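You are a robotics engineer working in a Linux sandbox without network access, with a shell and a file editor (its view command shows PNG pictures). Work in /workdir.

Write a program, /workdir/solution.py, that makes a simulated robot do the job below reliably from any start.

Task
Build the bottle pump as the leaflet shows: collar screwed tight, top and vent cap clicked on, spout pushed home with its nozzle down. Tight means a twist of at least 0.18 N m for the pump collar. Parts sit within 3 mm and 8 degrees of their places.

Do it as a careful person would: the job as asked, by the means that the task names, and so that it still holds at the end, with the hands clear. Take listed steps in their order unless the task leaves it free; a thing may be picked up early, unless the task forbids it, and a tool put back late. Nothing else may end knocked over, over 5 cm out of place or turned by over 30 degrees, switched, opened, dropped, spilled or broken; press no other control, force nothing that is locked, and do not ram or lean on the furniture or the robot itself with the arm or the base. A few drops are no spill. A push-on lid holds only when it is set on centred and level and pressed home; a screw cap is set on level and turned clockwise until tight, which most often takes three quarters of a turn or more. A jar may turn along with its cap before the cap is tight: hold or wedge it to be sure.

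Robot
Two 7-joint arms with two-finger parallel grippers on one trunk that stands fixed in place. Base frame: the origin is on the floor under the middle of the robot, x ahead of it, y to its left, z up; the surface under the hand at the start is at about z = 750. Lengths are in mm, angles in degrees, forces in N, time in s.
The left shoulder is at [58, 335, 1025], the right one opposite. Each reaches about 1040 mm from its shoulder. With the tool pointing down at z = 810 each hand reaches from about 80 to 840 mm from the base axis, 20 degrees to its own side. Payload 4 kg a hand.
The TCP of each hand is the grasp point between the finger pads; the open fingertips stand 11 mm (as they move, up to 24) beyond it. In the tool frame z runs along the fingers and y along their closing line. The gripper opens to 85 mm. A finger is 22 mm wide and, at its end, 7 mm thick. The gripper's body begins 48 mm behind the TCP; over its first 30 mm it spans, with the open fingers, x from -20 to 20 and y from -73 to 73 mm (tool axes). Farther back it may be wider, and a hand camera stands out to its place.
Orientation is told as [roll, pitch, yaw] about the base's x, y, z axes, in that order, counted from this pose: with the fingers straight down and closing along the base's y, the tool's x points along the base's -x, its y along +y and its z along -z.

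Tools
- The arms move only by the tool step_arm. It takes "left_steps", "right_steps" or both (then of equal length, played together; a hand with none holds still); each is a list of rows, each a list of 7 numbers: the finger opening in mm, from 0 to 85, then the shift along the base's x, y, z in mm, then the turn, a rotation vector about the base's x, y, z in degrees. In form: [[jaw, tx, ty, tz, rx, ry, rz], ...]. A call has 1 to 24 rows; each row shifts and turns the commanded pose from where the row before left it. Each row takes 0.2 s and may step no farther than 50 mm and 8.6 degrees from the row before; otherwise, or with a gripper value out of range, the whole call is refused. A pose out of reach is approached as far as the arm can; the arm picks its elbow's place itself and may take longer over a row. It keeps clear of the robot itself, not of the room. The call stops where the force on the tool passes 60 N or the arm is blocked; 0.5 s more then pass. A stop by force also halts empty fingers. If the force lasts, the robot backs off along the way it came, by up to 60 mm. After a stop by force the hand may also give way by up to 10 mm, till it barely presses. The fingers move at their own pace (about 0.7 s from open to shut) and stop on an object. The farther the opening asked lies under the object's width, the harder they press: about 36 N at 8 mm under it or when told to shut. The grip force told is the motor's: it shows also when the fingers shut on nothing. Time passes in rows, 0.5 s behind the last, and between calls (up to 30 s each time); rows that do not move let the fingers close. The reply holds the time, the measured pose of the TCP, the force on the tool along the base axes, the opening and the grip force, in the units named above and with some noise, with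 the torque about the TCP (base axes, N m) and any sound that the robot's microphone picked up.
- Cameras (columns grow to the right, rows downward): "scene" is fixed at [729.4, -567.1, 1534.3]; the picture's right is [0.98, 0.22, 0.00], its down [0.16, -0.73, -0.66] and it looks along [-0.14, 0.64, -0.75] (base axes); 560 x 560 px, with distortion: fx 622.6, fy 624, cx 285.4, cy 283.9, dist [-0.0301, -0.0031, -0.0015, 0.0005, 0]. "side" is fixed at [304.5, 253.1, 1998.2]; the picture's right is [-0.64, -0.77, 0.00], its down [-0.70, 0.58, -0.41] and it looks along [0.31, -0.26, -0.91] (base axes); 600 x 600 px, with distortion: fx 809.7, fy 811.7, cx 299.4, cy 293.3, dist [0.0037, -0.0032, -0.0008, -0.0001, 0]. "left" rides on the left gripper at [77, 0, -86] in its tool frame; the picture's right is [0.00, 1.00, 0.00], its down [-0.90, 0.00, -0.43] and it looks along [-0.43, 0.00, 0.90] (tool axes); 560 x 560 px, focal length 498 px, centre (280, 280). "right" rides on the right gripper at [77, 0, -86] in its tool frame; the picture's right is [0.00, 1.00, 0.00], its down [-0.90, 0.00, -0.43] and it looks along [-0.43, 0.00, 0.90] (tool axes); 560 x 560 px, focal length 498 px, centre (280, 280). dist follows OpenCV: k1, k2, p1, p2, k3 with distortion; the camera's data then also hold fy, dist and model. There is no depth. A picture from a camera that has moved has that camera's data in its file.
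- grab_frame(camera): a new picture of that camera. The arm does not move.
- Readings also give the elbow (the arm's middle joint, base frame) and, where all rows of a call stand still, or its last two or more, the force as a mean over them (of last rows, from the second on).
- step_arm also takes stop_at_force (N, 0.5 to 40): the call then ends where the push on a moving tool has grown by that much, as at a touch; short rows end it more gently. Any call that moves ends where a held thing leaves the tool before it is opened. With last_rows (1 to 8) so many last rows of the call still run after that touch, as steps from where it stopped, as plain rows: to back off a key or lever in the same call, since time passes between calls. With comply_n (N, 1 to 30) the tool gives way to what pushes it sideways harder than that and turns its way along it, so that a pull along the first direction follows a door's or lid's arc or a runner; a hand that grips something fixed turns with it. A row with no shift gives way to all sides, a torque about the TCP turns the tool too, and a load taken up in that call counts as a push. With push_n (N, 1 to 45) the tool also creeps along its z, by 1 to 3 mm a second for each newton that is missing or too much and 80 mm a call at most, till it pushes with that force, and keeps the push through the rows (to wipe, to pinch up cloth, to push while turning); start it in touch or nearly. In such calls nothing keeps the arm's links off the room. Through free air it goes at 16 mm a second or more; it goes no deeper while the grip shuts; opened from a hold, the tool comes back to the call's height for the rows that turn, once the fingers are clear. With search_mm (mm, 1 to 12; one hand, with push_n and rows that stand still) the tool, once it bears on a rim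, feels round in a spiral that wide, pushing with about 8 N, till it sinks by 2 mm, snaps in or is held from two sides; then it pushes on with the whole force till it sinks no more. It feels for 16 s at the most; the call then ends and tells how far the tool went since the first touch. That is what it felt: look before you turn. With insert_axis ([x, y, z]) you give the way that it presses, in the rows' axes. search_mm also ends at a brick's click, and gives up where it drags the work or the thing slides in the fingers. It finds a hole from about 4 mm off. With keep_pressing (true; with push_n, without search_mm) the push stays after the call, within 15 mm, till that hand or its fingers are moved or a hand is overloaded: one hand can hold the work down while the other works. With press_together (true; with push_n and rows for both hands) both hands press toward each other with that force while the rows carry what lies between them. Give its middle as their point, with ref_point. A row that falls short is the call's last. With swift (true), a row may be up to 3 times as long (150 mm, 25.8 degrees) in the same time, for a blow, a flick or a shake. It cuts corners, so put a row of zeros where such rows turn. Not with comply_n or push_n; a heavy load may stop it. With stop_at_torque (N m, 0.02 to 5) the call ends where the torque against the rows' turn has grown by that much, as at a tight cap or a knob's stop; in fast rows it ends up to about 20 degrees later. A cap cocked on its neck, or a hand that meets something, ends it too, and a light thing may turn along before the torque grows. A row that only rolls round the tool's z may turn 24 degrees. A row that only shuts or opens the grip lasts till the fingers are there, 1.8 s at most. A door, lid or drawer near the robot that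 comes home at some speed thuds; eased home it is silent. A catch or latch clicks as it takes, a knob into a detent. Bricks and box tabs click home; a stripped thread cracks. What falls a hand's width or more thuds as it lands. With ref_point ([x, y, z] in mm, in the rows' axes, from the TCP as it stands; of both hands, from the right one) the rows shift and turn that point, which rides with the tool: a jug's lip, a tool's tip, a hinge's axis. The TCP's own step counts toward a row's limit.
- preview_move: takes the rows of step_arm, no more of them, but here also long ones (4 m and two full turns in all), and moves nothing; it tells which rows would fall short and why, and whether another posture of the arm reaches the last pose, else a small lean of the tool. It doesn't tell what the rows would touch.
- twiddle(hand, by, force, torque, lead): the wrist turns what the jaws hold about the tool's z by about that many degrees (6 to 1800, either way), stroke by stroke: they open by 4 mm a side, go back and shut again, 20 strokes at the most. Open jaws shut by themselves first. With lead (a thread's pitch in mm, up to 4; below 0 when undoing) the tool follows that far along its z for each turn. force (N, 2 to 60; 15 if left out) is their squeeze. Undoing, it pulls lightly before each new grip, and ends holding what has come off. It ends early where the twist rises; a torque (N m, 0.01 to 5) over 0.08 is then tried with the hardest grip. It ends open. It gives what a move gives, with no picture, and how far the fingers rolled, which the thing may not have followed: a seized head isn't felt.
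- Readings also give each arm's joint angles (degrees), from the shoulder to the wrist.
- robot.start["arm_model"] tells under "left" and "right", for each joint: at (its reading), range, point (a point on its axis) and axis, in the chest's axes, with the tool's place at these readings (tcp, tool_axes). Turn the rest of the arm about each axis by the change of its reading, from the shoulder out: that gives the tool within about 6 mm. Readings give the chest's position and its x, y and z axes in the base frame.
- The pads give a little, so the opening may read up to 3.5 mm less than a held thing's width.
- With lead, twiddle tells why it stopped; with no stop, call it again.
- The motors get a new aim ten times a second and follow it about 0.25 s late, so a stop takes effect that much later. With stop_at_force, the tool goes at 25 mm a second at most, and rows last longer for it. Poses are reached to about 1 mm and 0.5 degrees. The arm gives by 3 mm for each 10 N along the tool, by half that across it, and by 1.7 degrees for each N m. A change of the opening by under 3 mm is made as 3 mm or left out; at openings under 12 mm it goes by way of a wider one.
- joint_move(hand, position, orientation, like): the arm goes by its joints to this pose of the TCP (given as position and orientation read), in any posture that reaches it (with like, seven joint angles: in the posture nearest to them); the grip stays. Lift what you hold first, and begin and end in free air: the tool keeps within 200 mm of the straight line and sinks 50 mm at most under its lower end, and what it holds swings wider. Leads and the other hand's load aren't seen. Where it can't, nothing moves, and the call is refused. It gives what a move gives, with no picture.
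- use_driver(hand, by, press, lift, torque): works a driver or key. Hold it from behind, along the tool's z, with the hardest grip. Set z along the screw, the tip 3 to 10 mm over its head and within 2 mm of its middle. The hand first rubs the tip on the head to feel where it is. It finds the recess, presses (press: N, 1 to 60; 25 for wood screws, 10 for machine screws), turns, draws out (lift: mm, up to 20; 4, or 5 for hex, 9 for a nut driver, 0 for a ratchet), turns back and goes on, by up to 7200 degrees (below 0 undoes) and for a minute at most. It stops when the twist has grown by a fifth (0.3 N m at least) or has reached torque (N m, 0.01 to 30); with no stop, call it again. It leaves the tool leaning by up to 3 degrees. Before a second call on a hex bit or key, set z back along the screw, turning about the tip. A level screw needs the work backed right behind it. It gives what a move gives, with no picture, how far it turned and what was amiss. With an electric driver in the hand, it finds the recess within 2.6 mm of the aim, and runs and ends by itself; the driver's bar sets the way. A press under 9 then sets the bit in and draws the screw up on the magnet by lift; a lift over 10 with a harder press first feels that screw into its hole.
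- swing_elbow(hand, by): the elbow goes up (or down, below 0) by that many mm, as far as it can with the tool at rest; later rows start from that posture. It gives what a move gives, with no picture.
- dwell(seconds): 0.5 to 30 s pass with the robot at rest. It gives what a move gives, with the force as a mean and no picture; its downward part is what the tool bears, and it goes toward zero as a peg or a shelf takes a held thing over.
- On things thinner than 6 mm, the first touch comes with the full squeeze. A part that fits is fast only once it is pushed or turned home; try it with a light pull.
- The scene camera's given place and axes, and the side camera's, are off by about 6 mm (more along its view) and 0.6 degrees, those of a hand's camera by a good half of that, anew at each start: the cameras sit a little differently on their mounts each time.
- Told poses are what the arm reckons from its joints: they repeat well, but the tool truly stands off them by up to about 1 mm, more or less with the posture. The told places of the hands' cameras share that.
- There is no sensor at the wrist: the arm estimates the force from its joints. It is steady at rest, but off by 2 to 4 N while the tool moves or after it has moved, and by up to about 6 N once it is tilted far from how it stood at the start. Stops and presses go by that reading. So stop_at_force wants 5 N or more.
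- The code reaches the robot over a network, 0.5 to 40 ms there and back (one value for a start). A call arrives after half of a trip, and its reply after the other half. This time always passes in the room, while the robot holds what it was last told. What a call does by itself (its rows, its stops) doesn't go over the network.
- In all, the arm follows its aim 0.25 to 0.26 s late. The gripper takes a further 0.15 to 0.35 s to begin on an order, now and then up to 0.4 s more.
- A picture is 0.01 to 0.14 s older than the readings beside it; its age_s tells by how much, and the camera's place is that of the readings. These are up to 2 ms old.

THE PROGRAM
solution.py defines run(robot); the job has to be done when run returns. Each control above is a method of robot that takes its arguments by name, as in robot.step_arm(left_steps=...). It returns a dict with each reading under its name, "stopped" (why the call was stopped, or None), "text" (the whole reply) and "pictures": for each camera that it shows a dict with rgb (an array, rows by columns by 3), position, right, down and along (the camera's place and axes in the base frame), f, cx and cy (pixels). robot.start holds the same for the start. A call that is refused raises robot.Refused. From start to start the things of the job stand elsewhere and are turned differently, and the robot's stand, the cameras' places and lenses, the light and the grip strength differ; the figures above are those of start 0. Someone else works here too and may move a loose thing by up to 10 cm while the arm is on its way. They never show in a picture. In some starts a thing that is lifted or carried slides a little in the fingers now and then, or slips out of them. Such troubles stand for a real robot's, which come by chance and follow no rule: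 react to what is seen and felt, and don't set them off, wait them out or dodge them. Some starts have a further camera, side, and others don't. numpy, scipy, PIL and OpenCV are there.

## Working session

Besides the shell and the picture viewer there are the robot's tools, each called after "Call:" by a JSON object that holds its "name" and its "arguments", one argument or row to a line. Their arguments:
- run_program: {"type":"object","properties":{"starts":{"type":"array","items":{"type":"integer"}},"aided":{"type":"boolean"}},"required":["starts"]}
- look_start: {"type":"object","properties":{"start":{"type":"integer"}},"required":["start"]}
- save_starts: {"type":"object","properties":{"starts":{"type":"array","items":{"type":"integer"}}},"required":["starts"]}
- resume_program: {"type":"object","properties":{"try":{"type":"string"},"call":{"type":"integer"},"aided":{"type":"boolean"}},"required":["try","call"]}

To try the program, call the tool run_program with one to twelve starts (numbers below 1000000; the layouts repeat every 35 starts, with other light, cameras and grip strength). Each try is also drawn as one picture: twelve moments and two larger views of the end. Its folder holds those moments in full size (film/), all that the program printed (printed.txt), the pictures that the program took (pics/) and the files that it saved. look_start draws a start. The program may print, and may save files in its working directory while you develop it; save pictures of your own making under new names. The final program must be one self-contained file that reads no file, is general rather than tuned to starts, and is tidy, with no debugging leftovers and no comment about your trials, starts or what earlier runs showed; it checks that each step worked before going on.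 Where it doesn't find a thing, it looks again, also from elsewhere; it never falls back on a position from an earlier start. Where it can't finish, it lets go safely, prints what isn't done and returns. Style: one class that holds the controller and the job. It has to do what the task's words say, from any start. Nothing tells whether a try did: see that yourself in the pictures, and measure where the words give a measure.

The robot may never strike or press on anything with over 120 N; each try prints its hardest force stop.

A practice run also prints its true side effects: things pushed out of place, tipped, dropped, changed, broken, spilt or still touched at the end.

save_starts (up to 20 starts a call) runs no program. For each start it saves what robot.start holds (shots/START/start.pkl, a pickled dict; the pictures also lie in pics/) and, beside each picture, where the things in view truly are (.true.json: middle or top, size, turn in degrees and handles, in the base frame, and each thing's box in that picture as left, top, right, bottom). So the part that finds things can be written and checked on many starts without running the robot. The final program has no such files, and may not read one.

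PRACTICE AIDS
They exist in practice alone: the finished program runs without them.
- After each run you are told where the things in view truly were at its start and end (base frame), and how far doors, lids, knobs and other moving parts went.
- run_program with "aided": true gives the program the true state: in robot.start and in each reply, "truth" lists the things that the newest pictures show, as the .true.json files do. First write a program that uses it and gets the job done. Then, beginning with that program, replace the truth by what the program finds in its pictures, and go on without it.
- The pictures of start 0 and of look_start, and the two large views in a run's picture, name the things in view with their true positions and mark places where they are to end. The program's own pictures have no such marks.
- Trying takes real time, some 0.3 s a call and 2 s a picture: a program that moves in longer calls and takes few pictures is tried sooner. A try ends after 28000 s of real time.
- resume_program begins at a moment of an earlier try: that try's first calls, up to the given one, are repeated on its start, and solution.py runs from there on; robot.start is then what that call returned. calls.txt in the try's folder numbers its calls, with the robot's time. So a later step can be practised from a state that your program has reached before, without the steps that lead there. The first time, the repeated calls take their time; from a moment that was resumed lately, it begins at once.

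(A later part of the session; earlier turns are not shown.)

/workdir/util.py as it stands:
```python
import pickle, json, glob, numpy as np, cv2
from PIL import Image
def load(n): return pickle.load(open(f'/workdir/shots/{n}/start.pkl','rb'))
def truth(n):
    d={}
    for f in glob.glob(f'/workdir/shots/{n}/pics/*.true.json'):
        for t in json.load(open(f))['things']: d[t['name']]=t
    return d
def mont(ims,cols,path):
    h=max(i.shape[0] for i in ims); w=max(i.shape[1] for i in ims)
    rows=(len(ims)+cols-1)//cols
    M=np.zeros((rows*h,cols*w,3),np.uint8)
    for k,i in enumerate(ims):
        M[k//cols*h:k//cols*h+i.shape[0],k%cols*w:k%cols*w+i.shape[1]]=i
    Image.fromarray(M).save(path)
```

Call:
{"name": "look_start", "arguments": {
  "start": 1
}}

```text
time_s: 0.0
left_position: [509.2, 383.5, 1052.6]
left_orientation: [0.0, 0.0, 0.0]
left_wrist_force: [0.0, 0.0, 0.0]
left_moment: [0.0, 0.0, 0.0]
left_gripper_width: 85.2
left_gripper_force: 0.1
left_joint angles: [28.1, 25.5, 54.9, 82.1, -20.8, 83.0, -153.4]
left_elbow: [228.1, 250.0, 1401.9]
right_position: [372.9, -50.0, 1044.7]
right_orientation: [0.0, 0.0, 0.0]
right_wrist_force: [0.0, 0.0, 0.0]
right_moment: [0.0, 0.0, 0.0]
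right_gripper_width: 85.2
right_gripper_force: 0.0
right_joint angles: [33.5, 16.3, -10.9, 87.8, 3.1, 76.2, 135.2]
right_elbow: [160.9, -270.1, 1429.3]
chest position: [0.0, 0.1, 1024.8]
chest axes: [[1.0, 0.0, 0.0], [0.0, 1.0, 0.0], [0.0, 0.0, 1.0]]
pictures: runs/003_start1/pics/000_scene.png, runs/003_start1/pics/000_right.png, runs/003_start1/pics/000_left.png, runs/003_start1/pics/000_side.png
```

View /workdir/runs/003_start1/pics/000_scene.png

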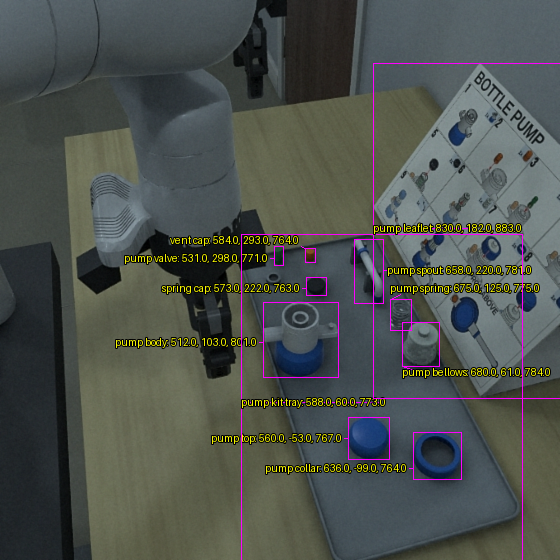

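```bash
cd /workdir; python3 -c "
from util import *
for n in (7,8,14,17):
    t=truth(n)
    for k,v in t.items():
        if v['tilt']: print(n,v)
def proj(p,P):
    d=np.array(P)-p['position']; z=d@p['along']
    return p['cx']+p['f']*(d@p['right'])/z, p['cy']+p['f']*(d@p['down'])/z
ims=[]
for n in range(25):
    s=load(n); t=truth(n)['pump spout']
    p=s['pictures']['scene']; u,v=proj(p,t['centre'])
    im=cv2.getRectSubPix(p['rgb'],(110,110),(u,v))
    im=cv2.resize(im,None,fx=3,fy=3,interpolation=cv2.INTER_CUBIC)
    im=np.clip(im*1.5,0,255).astype(np.uint8)
    cv2.putText(im,f'{n} t{t[\"tilt\"]}',(5,20),0,0.7,(255,255,0),2)
    ims.append(im)
mont(ims,5,'v/a.png')
"
```

```text
7 {'name': 'spring cap', 'centre': [685.0, 62.0, 764.0], 'size': [30.0, 30.0, 16.0], 'yaw': -132.0, 'tilt': 5, 'foot_top_z': [754.0, 774.0]}
7 {'name': 'pump spout', 'centre': [636.0, 189.0, 764.0], 'size': [110.0, 18.0, 43.0], 'yaw': -27.0, 'tilt': 95, 'foot_top_z': [750.0, 777.0], 'box': [28, 264, 72, 381]}
8 {'name': 'spring cap', 'centre': [792.0, 194.0, 764.0], 'size': [30.0, 30.0, 16.0], 'yaw': 137.0, 'tilt': 5, 'foot_top_z': [754.0, 774.0], 'box': [162, 466, 193, 495]}
8 {'name': 'pump spout', 'centre': [809.0, 287.0, 761.0], 'size': [110.0, 18.0, 43.0], 'yaw': -64.0, 'tilt': 58, 'foot_top_z': [736.0, 786.0], 'box': [220, 461, 311, 515]}
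14 {'name': 'spring cap', 'centre': [760.0, 244.0, 761.0], 'size': [30.0, 30.0, 16.0], 'yaw': -44.0, 'tilt': 19, 'foot_top_z': [746.0, 775.0], 'box': [170, 438, 198, 459]}
14 {'name': 'pump spout', 'centre': [774.0, 123.0, 759.0], 'size': [110.0, 18.0, 43.0], 'yaw': -106.0, 'tilt': 95, 'foot_top_z': [745.0, 772.0], 'box': [82, 441, 131, 462]}
17 {'name': 'pump bellows', 'centre': [783.0, 346.0, 781.0], 'size': [49.0, 49.0, 58.0], 'yaw': -12.0, 'tilt': 7, 'foot_top_z': [749.0, 814.0], 'box': [266, 454, 310, 515]}
```

View /workdir/v/a.png

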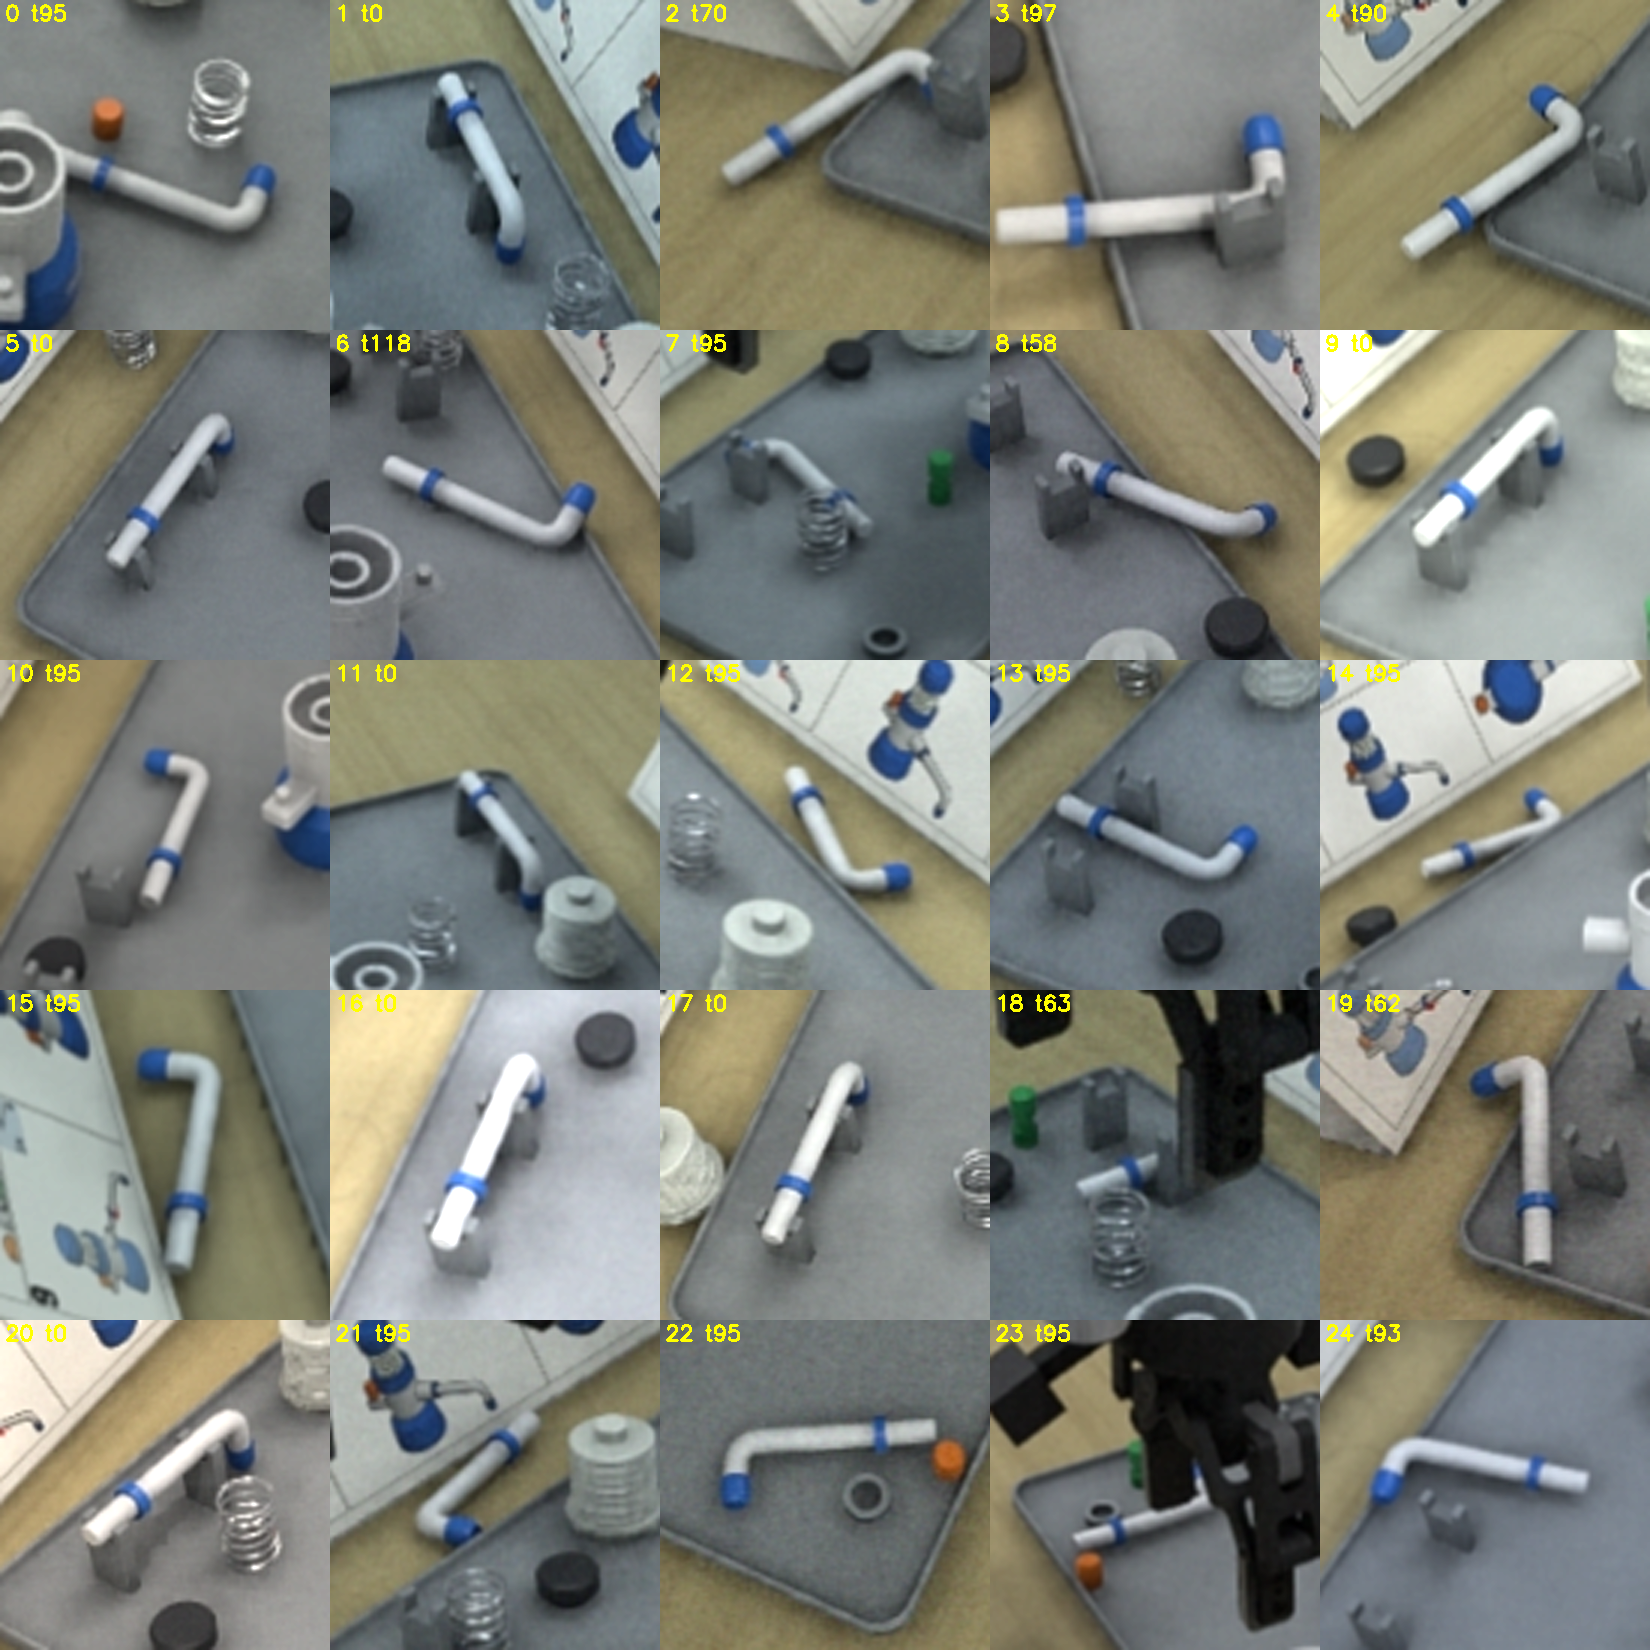

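```bash
cd /workdir; cat > xlib.py <<'E'
import numpy as np, cv2, pickle, time
from scipy.spatial.transform import Rotation as Rot
R0=np.diag([-1.,1,-1])
def rv(v): return Rot.from_rotvec(np.array(v,float),degrees=True).as_matrix()
def ori2R(o): return Rot.from_euler('xyz',o,degrees=True).as_matrix()@R0
def R2ori(R): return Rot.from_matrix(R@R0).as_euler('xyz',degrees=True)
def tool(yaw=0,pitch=0,roll=0): return rv([0,0,yaw])@rv([0,pitch,0])@rv([roll,0,0])@R0
class X:
    def __init__(s,robot):
        s.r=robot; s.last=robot.start; s.n=0
        s.jaw={h:min(85,robot.start[h+'_gripper_width']) for h in('left','right')}
        s.tr={}
        s.upd(robot.start)
    def upd(s,rep):
        if 'left_position' in rep: s.last=rep
        t=rep.get('truth')
        if t:
            if isinstance(t,dict): t=t.get('things',t)
            for k in t: s.tr[k['name']]=k
        return rep
    def pos(s,h): return np.array(s.last[h+'_position'],float)
    def R(s,h): return ori2R(s.last[h+'_orientation'])
    def show(s,h,tag=''):
        l=s.last
        print(tag,'t',l['time_s'],h,l[h+'_position'],l[h+'_orientation'],'F',l[h+'_wrist_force'],'M',l[h+'_moment'],'w',l[h+'_gripper_width'],l[h+'_gripper_force'],'stop',l['stopped'],{k:v for k,v in l.items() if 'sound' in k or 'heard' in k})
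    def rows(s,h,rows,**k):
        return s.upd(s.r.step_arm(**{h+'_steps':[[float(x) for x in r] for r in rows]},**k))
    def go(s,h,p=None,R=None,jaw=None,step=40,astep=8,**k):
        if jaw is not None: s.jaw[h]=jaw
        d=np.zeros(3) if p is None else np.array(p,float)-s.pos(h)
        w=np.zeros(3) if R is None else Rot.from_matrix(R@s.R(h).T).as_rotvec(degrees=True)
        n=max(1,int(np.ceil(max(np.linalg.norm(d)/step,np.linalg.norm(w)/astep))))
        rows=[[s.jaw[h],*(d/n),*(w/n)]]*n
        for i in range(0,n,24):
            rep=s.rows(h,rows[i:i+24],**k)
            if rep['stopped']: print('STOP',rep['stopped']); break
        return rep
    def by(s,h,d,**k): return s.go(h,s.pos(h)+np.array(d,float),**k)
    def grip(s,h,jaw):
        s.jaw[h]=jaw
        return s.rows(h,[[jaw,0,0,0,0,0,0]])
    def pic(s,cam,name=None):
        rep=s.upd(s.r.grab_frame(camera=cam))
        p=dict(rep['pictures'][cam])
        if name:
            pickle.dump((p,{k:v for k,v in s.last.items() if k!='pictures'},s.tr),open(name+'.pkl','wb'))
        return p
    def camto(s,h,target,R,dist):
        along=R@np.array([-0.43,0,0.9028]); c=np.array(target,float)-along*dist
        return c-R@np.array([77,0,-86.])
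E
cat > e1.py <<'E'
def run(robot):
    x=X(robot)
    print(robot.start.keys()); print(robot.start.get('truth'))
    print([a for a in dir(robot) if not a.startswith('_')])
    t0=time.time()
    rep=x.by('left',[0,0,20]); print(time.time()-t0); print(rep.keys(), type(rep['pictures']), list(rep['pictures'])); print(rep['text'])
    x.go('right',[350,-350,1050])
    R=tool(0,-35)
    for k,(y,z) in enumerate([(280,930),(80,930),(80,830),(280,830)]):
        tgt=[733+(z-750)*0.55,y,z]
        x.go('left',x.camto('left',tgt,R,260),R); x.show('left')
        x.pic('left',f'leaf{k}')
    print(x.r.grab_frame(camera='scene')['text'])
    x.go('left',[500,150,1000],tool())
    for name in ['pump body','pump valve','vent cap','spring cap','pump spring','pump bellows','pump spout','pump collar','pump top']:
        t=x.tr[name]; c=np.array(t['centre'],float); c[2]=t['foot_top_z'][1]
        R=tool(0,0)
        x.go('left',[c[0],c[1],900],R)
        x.go('left',c+[0,0,35],R); x.show('left',name)
        x.pic('left','top_'+name.replace(' ','_'))
        x.go('left',[c[0],c[1],900],R)
E
cat xlib.py e1.py > solution.py
```

```text
(no output)
```

Call:
{"name": "run_program", "arguments": {
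  "starts": [1],
  "aided": true
}}

```text
start 1: the program ran to its end; ended at 43 s after 48 calls; force stops 0; side effects: none; picture: runs/004_start1/film.png
truly, at the start (base frame, mm): pump body middle [512.0, 103.0, 801.0], turned 173.0 degrees; pump valve middle [531.0, 298.0, 771.0], turned 5.0 degrees; pump spring middle [675.0, 125.0, 775.0], turned 82.0 degrees; spring cap middle [573.0, 222.0, 763.0], turned -107.0 degrees; pump bellows middle [680.0, 61.0, 784.0], turned -152.0 degrees; pump spout middle [658.0, 220.0, 781.0], turned -90.0 degrees; vent cap middle [584.0, 293.0, 764.0], turned -133.0 degrees; pump collar middle [636.0, -99.0, 764.0], turned 97.0 degrees; pump top middle [560.0, -53.0, 767.0], turned 99.0 degrees; pump kit tray middle [588.0, 60.0, 773.0], turned -90.0 degrees; pump leaflet middle [830.0, 182.0, 883.0], turned -90.0 degrees
truly, at the end (base frame, mm): pump body middle [512.0, 103.0, 801.0], turned 173.0 degrees; pump valve middle [531.0, 298.0, 771.0], turned 5.0 degrees; pump spring middle [675.0, 125.0, 775.0], turned 82.0 degrees; spring cap middle [573.0, 222.0, 763.0], turned -107.0 degrees; pump bellows middle [680.0, 61.0, 784.0], turned -152.0 degrees; pump spout middle [658.0, 220.0, 781.0], turned -90.0 degrees; vent cap middle [584.0, 293.0, 764.0], turned -133.0 degrees; pump collar middle [636.0, -99.0, 764.0], turned 97.0 degrees; pump top middle [560.0, -53.0, 767.0], turned 99.0 degrees; pump kit tray middle [588.0, 60.0, 773.0], turned -90.0 degrees; pump leaflet middle [830.0, 182.0, 883.0], turned -90.0 degrees
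ft joints allow a turn about the tool's z of", 'chest position', 'chest axes', 'truth', 'pictures']) <class 'dict'> []
time_s: 1.2
left_position: [509.1, 383.4, 1072.4]
left_orientation: [0.0, 0.0, 0.0]
left_wrist_force: [0.3, 0.3, 0.4]
left_moment: [0.1, 0.13, -0.07]
left_gripper_width: 85.2
left_gripper_force: 0.0
left_joint angles: [28.0, 24.8, 55.2, 79.1, -20.2, 86.3, -154.1]
left_elbow: [224.1, 251.8, 1404.9]
right_position: [372.9, -50.0, 1044.7]
right_orientation: [0.0, 0.0, 0.0]
right_wrist_force: [0.0, 0.1, -0.2]
right_moment: [0.02, 0.01, -0.02]
right_gripper_width: 85.2
right_gripper_force: 0.1
right_joint angles: [33.5, 16.3, -10.9, 87.8, 3.1, 76.2, 135.2]
right_elbow: [160.9, -270.1, 1429.3]
left joints allow a turn about the tool's z of: [360.0, -50.0]
chest position: [0.0, 0.1, 1024.8]
chest axes: [[1.0, 0.0, 0.0], [0.0, 1.0, 0.0], [0.0, 0.0, 1.0]]
 t 7.5 left [718.0, 281.2, 1031.5] [0.2, -34.7, 0.2] F [1.0, -0.9, 0.0] M [0.35, 0.2, 0.26] w 85.2 0.1 stop None {}
 t 9.3 left [718.0, 79.3, 1032.2] [-0.2, -35.5, -0.1] F [-0.6, -1.3, -1.9] M [0.29, -0.27, 0.1] w 85.2 0.0 stop None {}
 t 10.5 left [663.2, 80.7, 932.1] [0.0, -34.8, 0.1] F [0.0, -2.0, 0.6] M [0.36, 0.04, 0.16] w 85.2 0.1 stop None {}
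 t 12.1 left [663.1, 279.0, 932.4] [-0.2, -35.2, 0.0] F [-0.6, -1.8, 0.4] M [0.4, 0.02, 0.06] w 85.2 0.0 stop None {}
taken
pump body t 15.9 left [512.3, 103.3, 882.1] [0.0, -0.1, -0.1] F [0.6, -0.6, 0.7] M [0.06, 0.01, -0.03] w 85.2 0.0 stop None {}
pump valve t 19.1 left [531.6, 298.8, 821.1] [0.4, -0.1, 0.3] F [0.3, -0.9, 1.0] M [0.09, 0.08, 0.02] w 85.2 0.1 stop None {}
vent cap t 22.1 left [584.1, 293.6, 808.6] [0.0, 0.0, -0.2] F [-0.6, -1.2, -0.6] M [0.39, -0.07, 0.07] w 85.2 0.1 stop None {}
spring cap t 25.6 left [573.3, 221.7, 805.9] [-0.1, 0.1, -0.1] F [1.2, -2.5, -0.4] M [0.43, 0.01, 0.03] w 85.2 0.0 stop None {}
pump spring t 29.1 left [675.3, 124.5, 830.7] [-0.2, -0.2, -0.1] F [1.4, -1.7, 0.8] M [0.39, 0.21, 0.06] w 85.2 0.1 stop None {}
pump bellows t 32.5 left [676.0, 86.2, 891.5] [0.0, -0.1, -0.5] F [-0.4, -0.4, 0.1] M [0.13, -0.23, -0.04] w 85.2 0.1 stop None {}
pump spout t 35.5 left [658.1, 219.8, 837.7] [0.1, 0.2, 0.0] F [1.0, -1.3, 0.7] M [0.34, 0.34, 0.03] w 85.2 0.1 stop None {}
pump collar t 39.0 left [645.8, 55.1, 898.4] [0.2, 0.0, -0.3] F [-0.3, -1.2, -1.1] M [0.37, -0.1, -0.01] w 85.2 0.1 stop None {}
pump top t 42.0 left [622.5, 26.0, 882.6] [0.2, 0.0, -1.3] F [-0.3, -1.5, -0.5] M [0.28, 0.02, -0.03] w 85.2 0.0 stop None {}
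```

```bash
cd /workdir; ls runs/004_start1 runs/004_start1/pics | head -80; head -c 5000 runs/004_start1/printed.txt; cat runs/004_start1/calls.txt | head -70 | cut -c1-220
```

```text
runs/004_start1:
calls.txt
film
film.png
leaf0.pkl
leaf1.pkl
leaf2.pkl
leaf3.pkl
pics
printed.txt
solution.py
top_pump_bellows.pkl
top_pump_body.pkl
top_pump_collar.pkl
top_pump_spout.pkl
top_pump_spring.pkl
top_pump_top.pkl
top_pump_valve.pkl
top_spring_cap.pkl
top_vent_cap.pkl

runs/004_start1/pics:
000_left.json
000_left.png
000_right.json
000_right.png
000_scene.json
000_scene.png
000_side.json
000_side.png
005_left.json
005_left.png
007_left.json
007_left.png
009_left.json
009_left.png
012_left.json
012_left.png
013_scene.json
013_scene.png
017_left.json
017_left.png
022_left.json
022_left.png
026_left.json
026_left.png
031_left.json
031_left.png
036_left.json
036_left.png
040_left.json
040_left.png
045_left.json
045_left.png
049_left.json
049_left.png
054_left.json
054_left.png
dict_keys(['stopped', 'text', 'time_s', 'left_position', 'left_orientation', 'left_wrist_force', 'left_moment', 'left_gripper_width', 'left_gripper_force', 'left_joint angles', 'left_elbow', 'right_position', 'right_orientation', 'right_wrist_force', 'right_moment', 'right_gripper_width', 'right_gripper_force', 'right_joint angles', 'right_elbow', 'chest position', 'chest axes', 'truth', 'pictures', 'arm_model'])
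[{'name': 'pump body', 'centre': [512.0, 103.0, 801.0], 'size': [103.0, 72.0, 92.0], 'yaw': 173.0, 'tilt': 0, 'foot_top_z': [755.0, 847.0]}, {'name': 'pump valve', 'centre': [531.0, 298.0, 771.0], 'size': [14.0, 14.0, 32.0], 'yaw': 5.0, 'tilt': 0, 'foot_top_z': [755.0, 787.0]}, {'name': 'pump spring', 'centre': [675.0, 125.0, 775.0], 'size': [29.0, 29.0, 40.0], 'yaw': 82.0, 'tilt': 0, 'foot_top_z': [755.0, 795.0]}, {'name': 'spring cap', 'centre': [573.0, 222.0, 763.0], 'size': [30.0, 30.0, 16.0], 'yaw': -107.0, 'tilt': 0, 'foot_top_z': [755.0, 771.0]}, {'name': 'pump bellows', 'centre': [680.0, 61.0, 784.0], 'size': [49.0, 49.0, 58.0], 'yaw': -152.0, 'tilt': 0, 'foot_top_z': [755.0, 813.0]}, {'name': 'pump spout', 'centre': [658.0, 220.0, 781.0], 'size': [110.0, 18.0, 43.0], 'yaw': -90.0, 'tilt': 0, 'foot_top_z': [759.0, 802.0]}, {'name': 'vent cap', 'centre': [584.0, 293.0, 764.0], 'size': [16.0, 16.0, 18.0], 'yaw': -133.0, 'tilt': 0, 'foot_top_z': [755.0, 773.0]}, {'name': 'pump collar', 'centre': [636.0, -99.0, 764.0], 'size': [58.0, 58.0, 18.0], 'yaw': 97.0, 'tilt': 0, 'foot_top_z': [755.0, 773.0]}, {'name': 'pump top', 'centre': [560.0, -53.0, 767.0], 'size': [52.0, 52.0, 24.0], 'yaw': 99.0, 'tilt': 0, 'foot_top_z': [755.0, 779.0]}, {'name': 'pump kit tray', 'centre': [588.0, 60.0, 773.0], 'size': [520.0, 240.0, 46.0], 'yaw': -90.0, 'tilt': 0, 'foot_top_z': [750.0, 796.0]}, {'name': 'pump leaflet', 'centre': [830.0, 182.0, 883.0], 'size': [420.0, 193.0, 265.0], 'yaw': -90.0, 'tilt': 0, 'foot_top_z': [750.0, 1015.0]}]
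['Refused', 'start']
0.342970609664917
dict_keys(['stopped', 'text', 'time_s', 'left_position', 'left_orientation', 'left_wrist_force', 'left_moment', 'left_gripper_width', 'left_gripper_force', 'left_joint angles', 'left_elbow', 'right_position', 'right_orientation', 'right_wrist_force', 'right_moment', 'right_gripper_width', 'right_gripper_force', 'right_joint angles', 'right_elbow', "left joints allow a turn about the tool's z of", 'chest position', 'chest axes', 'truth', 'pictures']) <class 'dict'> []
time_s: 1.2
left_position: [509.1, 383.4, 1072.4]
left_orientation: [0.0, 0.0, 0.0]
left_wrist_force: [0.3, 0.3, 0.4]
left_moment: [0.1, 0.13, -0.07]
left_gripper_width: 85.2
left_gripper_force: 0.0
left_joint angles: [28.0, 24.8, 55.2, 79.1, -20.2, 86.3, -154.1]
left_elbow: [224.1, 251.8, 1404.9]
right_position: [372.9, -50.0, 1044.7]
right_orientation: [0.0, 0.0, 0.0]
right_wrist_force: [0.0, 0.1, -0.2]
right_moment: [0.02, 0.01, -0.02]
right_gripper_width: 85.2
right_gripper_force: 0.1
right_joint angles: [33.5, 16.3, -10.9, 87.8, 3.1, 76.2, 135.2]
right_elbow: [160.9, -270.1, 1429.3]
left joints allow a turn about the tool's z of: [360.0, -50.0]
chest position: [0.0, 0.1, 1024.8]
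chest axes: [[1.0, 0.0, 0.0], [0.0, 1.0, 0.0], [0.0, 0.0, 1.0]]
 t 7.5 left [718.0, 281.2, 1031.5] [0.2, -34.7, 0.2] F [1.0, -0.9, 0.0] M [0.35, 0.2, 0.26] w 85.2 0.1 stop None {}
 t 9.3 left [718.0, 79.3, 1032.2] [-0.2, -35.5, -0.1] F [-0.6, -1.3, -1.9] M [0.29, -0.27, 0.1] w 85.2 0.0 stop None {}
 t 10.5 left [663.2, 80.7, 932.1] [0.0, -34.8, 0.1] F [0.0, -2.0, 0.6] M [0.36, 0.04, 0.16] w 85.2 0.1 stop None {}
 t 12.1 left [663.1, 279.0, 932.4] [-0.2, -35.2, 0.0] F [-0.6, -1.8, 0.4] M [0.4, 0.02, 0.06] w 85.2 0.0 stop None {}
taken
pump body t 15.9 left [512.3, 103.3, 882.1] [0.0, -0.1, -0.1] F [0.6, -0.6, 0.7] M [0.06, 0.01, -0.03] w 85.2 0.0 stop None {}
pump valve t 19.1 left [531.6, 298.8, 821.1] [0.4, -0.1, 0.3] F [0.3, -0.9, 1.0] M [0.09, 0.08, 0.02] w 85.2 0.1 stop None {}
vent cap t 22.1 left [584.1, 293.6, 808.6] [0.0, 0.0, -0.2] F [-0.6, -1.2, -0.6] M [0.39, -0.07, 0.07] w 85.2 0.1 stop None {}
spring cap t 25.6 left [573.3, 221.7, 805.9] [-0.1, 0.1, -0.1] F [1.2, -2.5, -0.4] M [0.43, 0.01, 0.03] w 85.2 0.0 stop None {}
pump spring t 29.1 left [675.3, 124.5, 830.7] [-0.2, -0.2, -0.1] F [1.4, -1.7, 0.8] M [0.39, 0.21, 0.06] w 85.2 0.1 stop None {}
pump bellows t 32.5 left [676.0, 86.2, 891.5] [0.0, -0.1, -0.5] F [-0.4, -0.4, 0.1] M [0.13, -0.23, -0.04] w 85.2 0.1 stop None {}
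pump spout t 35.5 left [658.1, 219.8, 837.7] [0.1, 0.2, 0.0] F [1.0, -1.3, 0.7] M [0.34, 0.34, 0.03] w 85.2 0.1 stop None {}
pump collar t 39.0 left [645.8, 55.1, 898.4] [0.2, 0.0, -0.3] F [-0.3, -1.2, -1.1] M [0.37, -0.1, -0.01] w 85.2 0.1 stop None {}
pump top t 42.0 left [622.5, 26.0, 882.6] [0.2, 0.0, -1.3] F [-0.3, -1.5, -0.5] M [0.28, 0.02, -0.03] w 85.2 0.0 stop None {}
1 1.2 s step_arm
2 5.8 s step_arm
3 7.5 s step_arm
4 7.6 s grab_frame
5 9.3 s step_arm
6 9.3 s grab_frame
7 10.5 s step_arm
8 10.6 s grab_frame
9 12.1 s step_arm
10 12.1 s grab_frame
11 12.1 s grab_frame
12 13.9 s step_arm
13 15.2 s step_arm
14 15.9 s step_arm
15 15.9 s grab_frame
16 16.6 s step_arm
17 18.2 s step_arm
18 19.1 s step_arm
19 19.1 s grab_frame
20 20.0 s step_arm
21 20.9 s step_arm
22 22.1 s step_arm
23 22.1 s grab_frame
24 23.4 s step_arm
25 24.3 s step_arm
26 25.6 s step_arm
27 25.6 s grab_frame
28 26.9 s step_arm
29 28.2 s step_arm
30 29.1 s step_arm
31 29.1 s grab_frame
32 30.1 s step_arm
33 31.8 s step_arm
34 32.5 s step_arm
35 32.5 s grab_frame
36 33.2 s step_arm
37 34.6 s step_arm
38 35.5 s step_arm
39 35.5 s grab_frame
40 36.4 s step_arm
41 38.3 s step_arm
42 39.0 s step_arm
43 39.1 s grab_frame
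44 39.8 s step_arm
45 40.5 s step_arm
46 42.0 s step_arm
47 42.0 s grab_frame
48 43.5 s step_arm
```

```bash
cd /workdir; cat >> util.py <<'E'
def pk(path): return pickle.load(open(path,'rb'))
def br(im,g=None):
    g=g or 235/np.percentile(im,99.5)
    return np.clip(im*g,0,255).astype(np.uint8)
def proj(p,P):
    d=np.array(P,float)-p['position']; z=d@p['along']
    return np.stack([p['cx']+p['f']*(d@p['right'])/z, p['cy']+p['f']*(d@p['down'])/z],-1)
E
python3 -c "
from util import *
d='runs/004_start1/'
mont([br(pk(d+f'leaf{k}.pkl')[0]['rgb'])[::-1,::-1] for k in (0,1,3,2)],2,'v/a.png')
mont([br(pk(d+f'top_{k}.pkl')[0]['rgb']) for k in 'pump_body pump_valve vent_cap spring_cap pump_spring pump_spout'.split()],3,'v/b.png')
"
```

```text
(no output)
```

View /workdir/v/a.png

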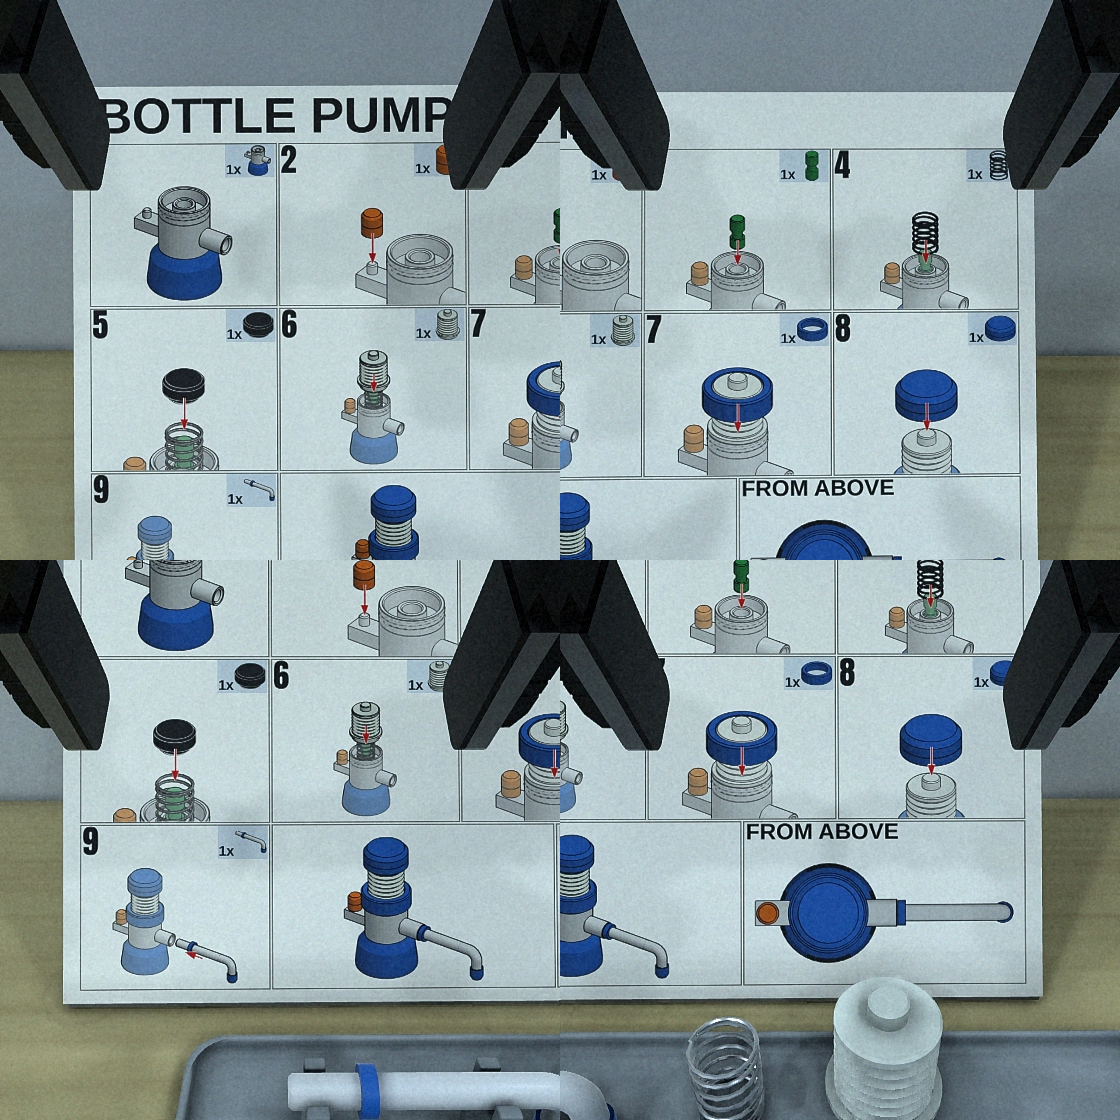

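View /workdir/v/b.png

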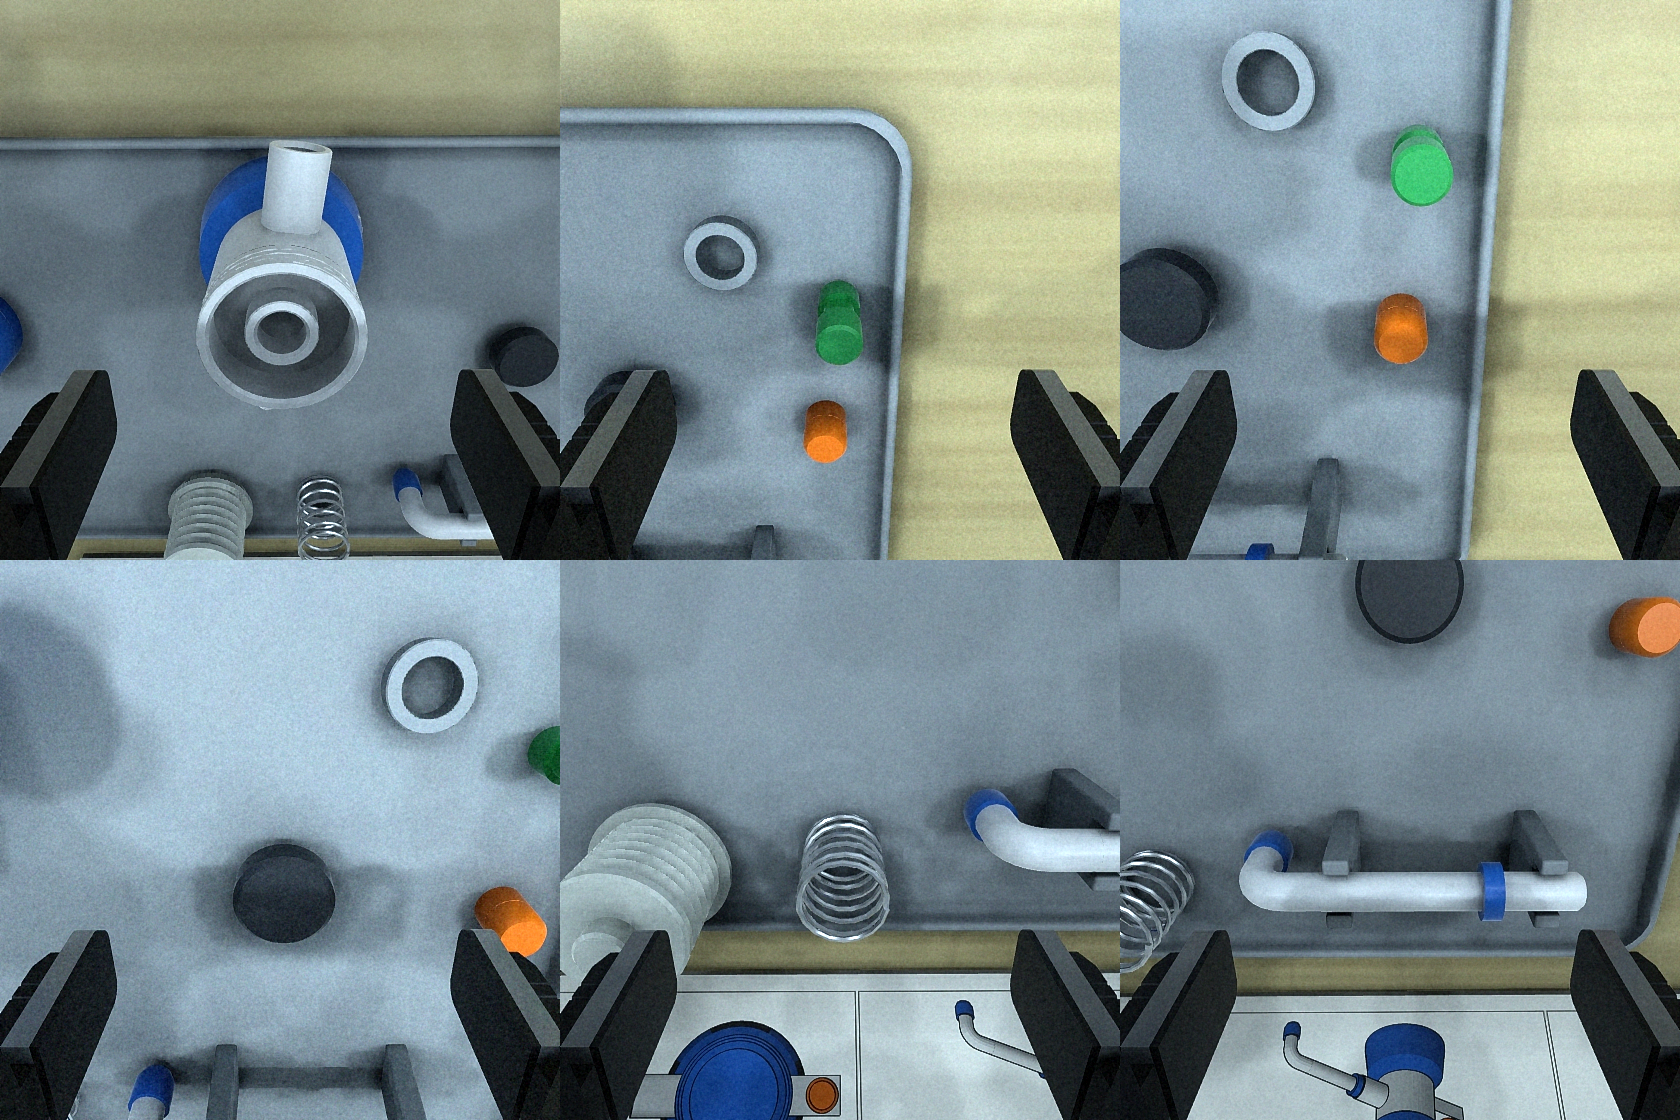

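```bash
cd /workdir; cat >> xlib.py <<'E'
class Arm:
    def __init__(s,start,h):
        m=start['arm_model'][h]; C=np.array(start['chest axes']).T; o=np.array(start['chest position'])
        s.q0=np.array(m['at']); s.rng=np.array(m['range']); s.pt=np.array(m['point'])@C.T+o; s.ax=np.array(m['axis'])@C.T
        s.ax/=np.linalg.norm(s.ax,axis=1)[:,None]
        s.tcp=C@np.array(m['tcp'])+o; s.T=C@np.array(m['tool_axes']).T
        s.side=1 if h=='left' else -1
    def fk(s,q):
        R=np.eye(3); t=np.zeros(3); P=[];A=[]
        for p,a,d in zip(s.pt,s.ax,np.radians(q-s.q0)):
            P.append(R@p+t); A.append(R@a)
            Rj=cv2.Rodrigues(a*d)[0]
            t=t+R@(p-Rj@p); R=R@Rj
        return R@s.tcp+t,R@s.T,np.array(P),np.array(A)
    def ik(s,p,R,q,it=80):
        q=np.array(q,float)
        for i in range(it):
            t,T,P,A=s.fk(q)
            e=np.r_[(p-t)/300,cv2.Rodrigues(R@T.T)[0].ravel()]
            if np.linalg.norm(e)<1e-4: break
            J=np.r_[np.cross(A,t-P).T/300,A.T]
            d=J.T@np.linalg.solve(J@J.T+1e-3*np.eye(6),e)
            d=np.degrees(d); d*=min(1,20/np.abs(d).max()); q+=d
            q=(q+180)%360-180
        return q,np.linalg.norm(e)*300
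E
cat > e2.py <<'E'
def run(robot):
    x=X(robot)
    r=robot.preview_move(left_steps=[[85,150,-400,-200,0,0,0]]); print(r)
    r=robot.preview_move(left_steps=[[85,0,0,0,0,0,170],[85,150,-400,-200,0,0,0]]); print(r)
    r=robot.preview_move(left_steps=[[85,0,0,0,0,0,-170],[85,150,-400,-200,0,0,0]]); print(r)
    r=robot.preview_move(left_steps=[[85,400,0,-300,0,0,0]]); print(r)
    r=robot.preview_move(left_steps=[[85,-100,-400,0,0,0,0]]); print(r)
    x.go('right',[350,-350,1050]); print(x.last['right_joint angles'])
    for ori,like in (([0,0,180],[0,30,-20,80,10,70,0]),([0,0,0],[-20,30,-60,80,20,70,130]),([0,0,90],None)):
        try:
            k={} if like is None else dict(like=like)
            r=x.upd(robot.joint_move(hand='left',position=[500,200,950],orientation=ori,**k)); print(r['text'])
        except robot.Refused as e: print('refused',e)
    for p,R in (([700,100,900],tool(160)),([830,110,850],tool(165,20)),([830,110,800],tool(165,20)),([830,110,900],tool(165,20)),([450,0,900],tool(140,20)),([450,0,900],tool(140,0)),([450,400,900],tool(180,0)),([450,0,900],tool(90,0)),([450,0,900],tool(0,0))):
        x.go('left',p,R); x.show('left'); print(x.last['left_joint angles'],x.last['left_elbow'])
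E
cat xlib.py e2.py > solution.py
```

```text
(no output)
```

Call:
{"name": "run_program", "arguments": {
  "starts": [0],
  "aided": true
}}

```text
start 0: the program ran to its end; ended at 40 s after 18 calls; force stops 0; side effects: none; picture: runs/005_start0/film.png
truly, at the start (base frame, mm): pump body middle [630.0, -94.0, 801.0], turned 100.0 degrees; pump valve middle [666.0, 177.0, 771.0], turned 101.0 degrees; pump spring middle [715.0, 18.0, 775.0], turned -2.0 degrees; spring cap middle [827.0, 109.0, 758.0], turned 88.0 degrees; pump bellows middle [670.0, 110.0, 784.0], turned 15.0 degrees; pump spout middle [694.0, -22.0, 764.0], turned -10.0 degrees; vent cap middle [661.0, 4.0, 764.0], turned 154.0 degrees; pump collar middle [748.0, -195.0, 764.0], turned -90.0 degrees; pump top middle [628.0, -190.0, 767.0], turned -90.0 degrees; pump kit tray middle [688.0, 10.0, 773.0], turned -90.0 degrees
truly, at the end (base frame, mm): pump body middle [630.0, -94.0, 801.0], turned 100.0 degrees; pump valve middle [666.0, 177.0, 771.0], turned 101.0 degrees; pump spring middle [715.0, 18.0, 775.0], turned -2.0 degrees; spring cap middle [827.0, 109.0, 758.0], turned 88.0 degrees; pump bellows middle [670.0, 110.0, 784.0], turned 15.0 degrees; pump spout middle [694.0, -22.0, 764.0], turned -10.0 degrees; vent cap middle [661.0, 4.0, 764.0], turned 154.0 degrees; pump collar middle [748.0, -195.0, 764.0], turned -90.0 degrees; pump top middle [628.0, -190.0, 767.0], turned -90.0 degrees; pump kit tray middle [688.0, 10.0, 773.0], turned -90.0 degrees
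ow: [80.2, -505.0, 1406.9]
chest position: [-0.1, 0.0, 1024.7]
chest axes: [[1.0, 0.0, 0.0], [0.0, 1.0, 0.0], [0.0, 0.0, 1.0]]
time_s: 22.1
left_position: [500.3, 199.8, 950.1]
left_orientation: [0.2, 0.0, 90.1]
left_wrist_force: [0.6, -0.9, -0.3]
left_moment: [-0.05, 0.22, -0.01]
left_gripper_width: 85.1
left_gripper_force: 0.0
left_joint angles: [21.0, 25.4, 6.9, 92.2, -3.4, 62.8, 76.8]
left_elbow: [231.1, 270.0, 1403.8]
right_position: [349.7, -349.9, 1050.6]
right_orientation: [0.0, -0.1, 0.0]
right_wrist_force: [0.3, 0.1, 0.1]
right_moment: [0.12, 0.03, -0.16]
right_gripper_width: 85.1
right_gripper_force: 0.0
right_joint angles: [-79.2, 25.6, -102.5, 106.0, 25.3, 80.8, 151.1]
right_elbow: [80.2, -505.0, 1406.9]
chest position: [-0.1, 0.0, 1024.7]
chest axes: [[1.0, 0.0, 0.0], [0.0, 1.0, 0.0], [0.0, 0.0, 1.0]]
 t 24.4 left [699.6, 100.9, 899.0] [-0.1, 0.0, 160.2] F [-0.1, 1.6, -0.4] M [-0.27, 0.29, 0.0] w 85.1 0.0 stop None {}
[24.9, 60.7, 20.3, 34.4, -17.6, 86.6, 6.2] [396.1, 180.1, 1229.1]
 t 25.7 left [830.7, 109.9, 851.2] [-0.1, 19.7, 164.7] F [0.5, -0.2, 0.8] M [-0.16, 0.22, -0.02] w 85.1 0.0 stop None {}
[21.2, 67.0, 21.7, 32.8, -22.2, 62.6, 6.4] [424.0, 195.1, 1187.0]
 t 26.6 left [829.7, 108.7, 800.0] [0.1, 20.4, 165.2] F [0.6, 0.3, 1.7] M [-0.26, 0.36, -0.02] w 85.1 0.0 stop None {}
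[21.9, 68.8, 20.7, 38.6, -22.7, 54.5, 7.4] [427.0, 189.0, 1174.9]
 t 27.7 left [829.6, 110.8, 898.8] [-0.2, 20.0, 164.6] F [1.0, -0.4, 1.0] M [0.02, 0.14, -0.04] w 85.1 0.0 stop None {}
[20.6, 64.8, 21.2, 28.8, -20.7, 68.1, 5.2] [419.1, 201.0, 1202.0]
 t 30.6 left [449.4, -0.7, 900.7] [0.1, 20.0, 140.0] F [-0.5, -0.7, 1.1] M [0.34, 0.29, -0.03] w 85.1 0.2 stop None {}
[51.6, 24.9, 15.6, 109.0, -15.6, 27.5, 14.0] [175.0, 193.1, 1405.9]
 t 31.7 left [450.0, -0.0, 899.8] [-0.1, -0.1, 139.9] F [-0.5, 1.0, -0.6] M [-0.21, 0.08, -0.05] w 85.1 0.1 stop None {}
[51.1, 35.4, 17.9, 86.2, -11.7, 60.4, 9.6] [219.0, 141.9, 1365.9]
 t 34.4 left [449.3, 401.0, 899.7] [0.3, 0.0, -179.8] F [-0.2, -0.6, -2.0] M [-0.02, 0.05, 0.18] w 85.1 0.0 stop None {}
[12.3, 23.8, 31.3, 109.5, -16.0, 51.1, 26.8] [230.0, 298.9, 1409.1]
 t 37.5 left [451.8, -1.0, 899.8] [-0.5, 0.0, 90.0] F [0.0, -0.3, -0.2] M [-0.06, 0.06, 0.09] w 85.1 0.0 stop None {}
[42.8, 34.8, 4.3, 86.0, -2.5, 58.9, 51.9] [239.7, 170.1, 1370.0]
 t 40.4 left [448.9, 1.0, 899.9] [0.1, 0.2, -0.1] F [-0.8, -1.1, 0.1] M [-0.03, 0.08, 0.06] w 85.1 0.1 stop None {}
[28.3, 36.6, -19.6, 85.4, 13.2, 60.5, 129.2] [282.0, 217.0, 1364.1]
```

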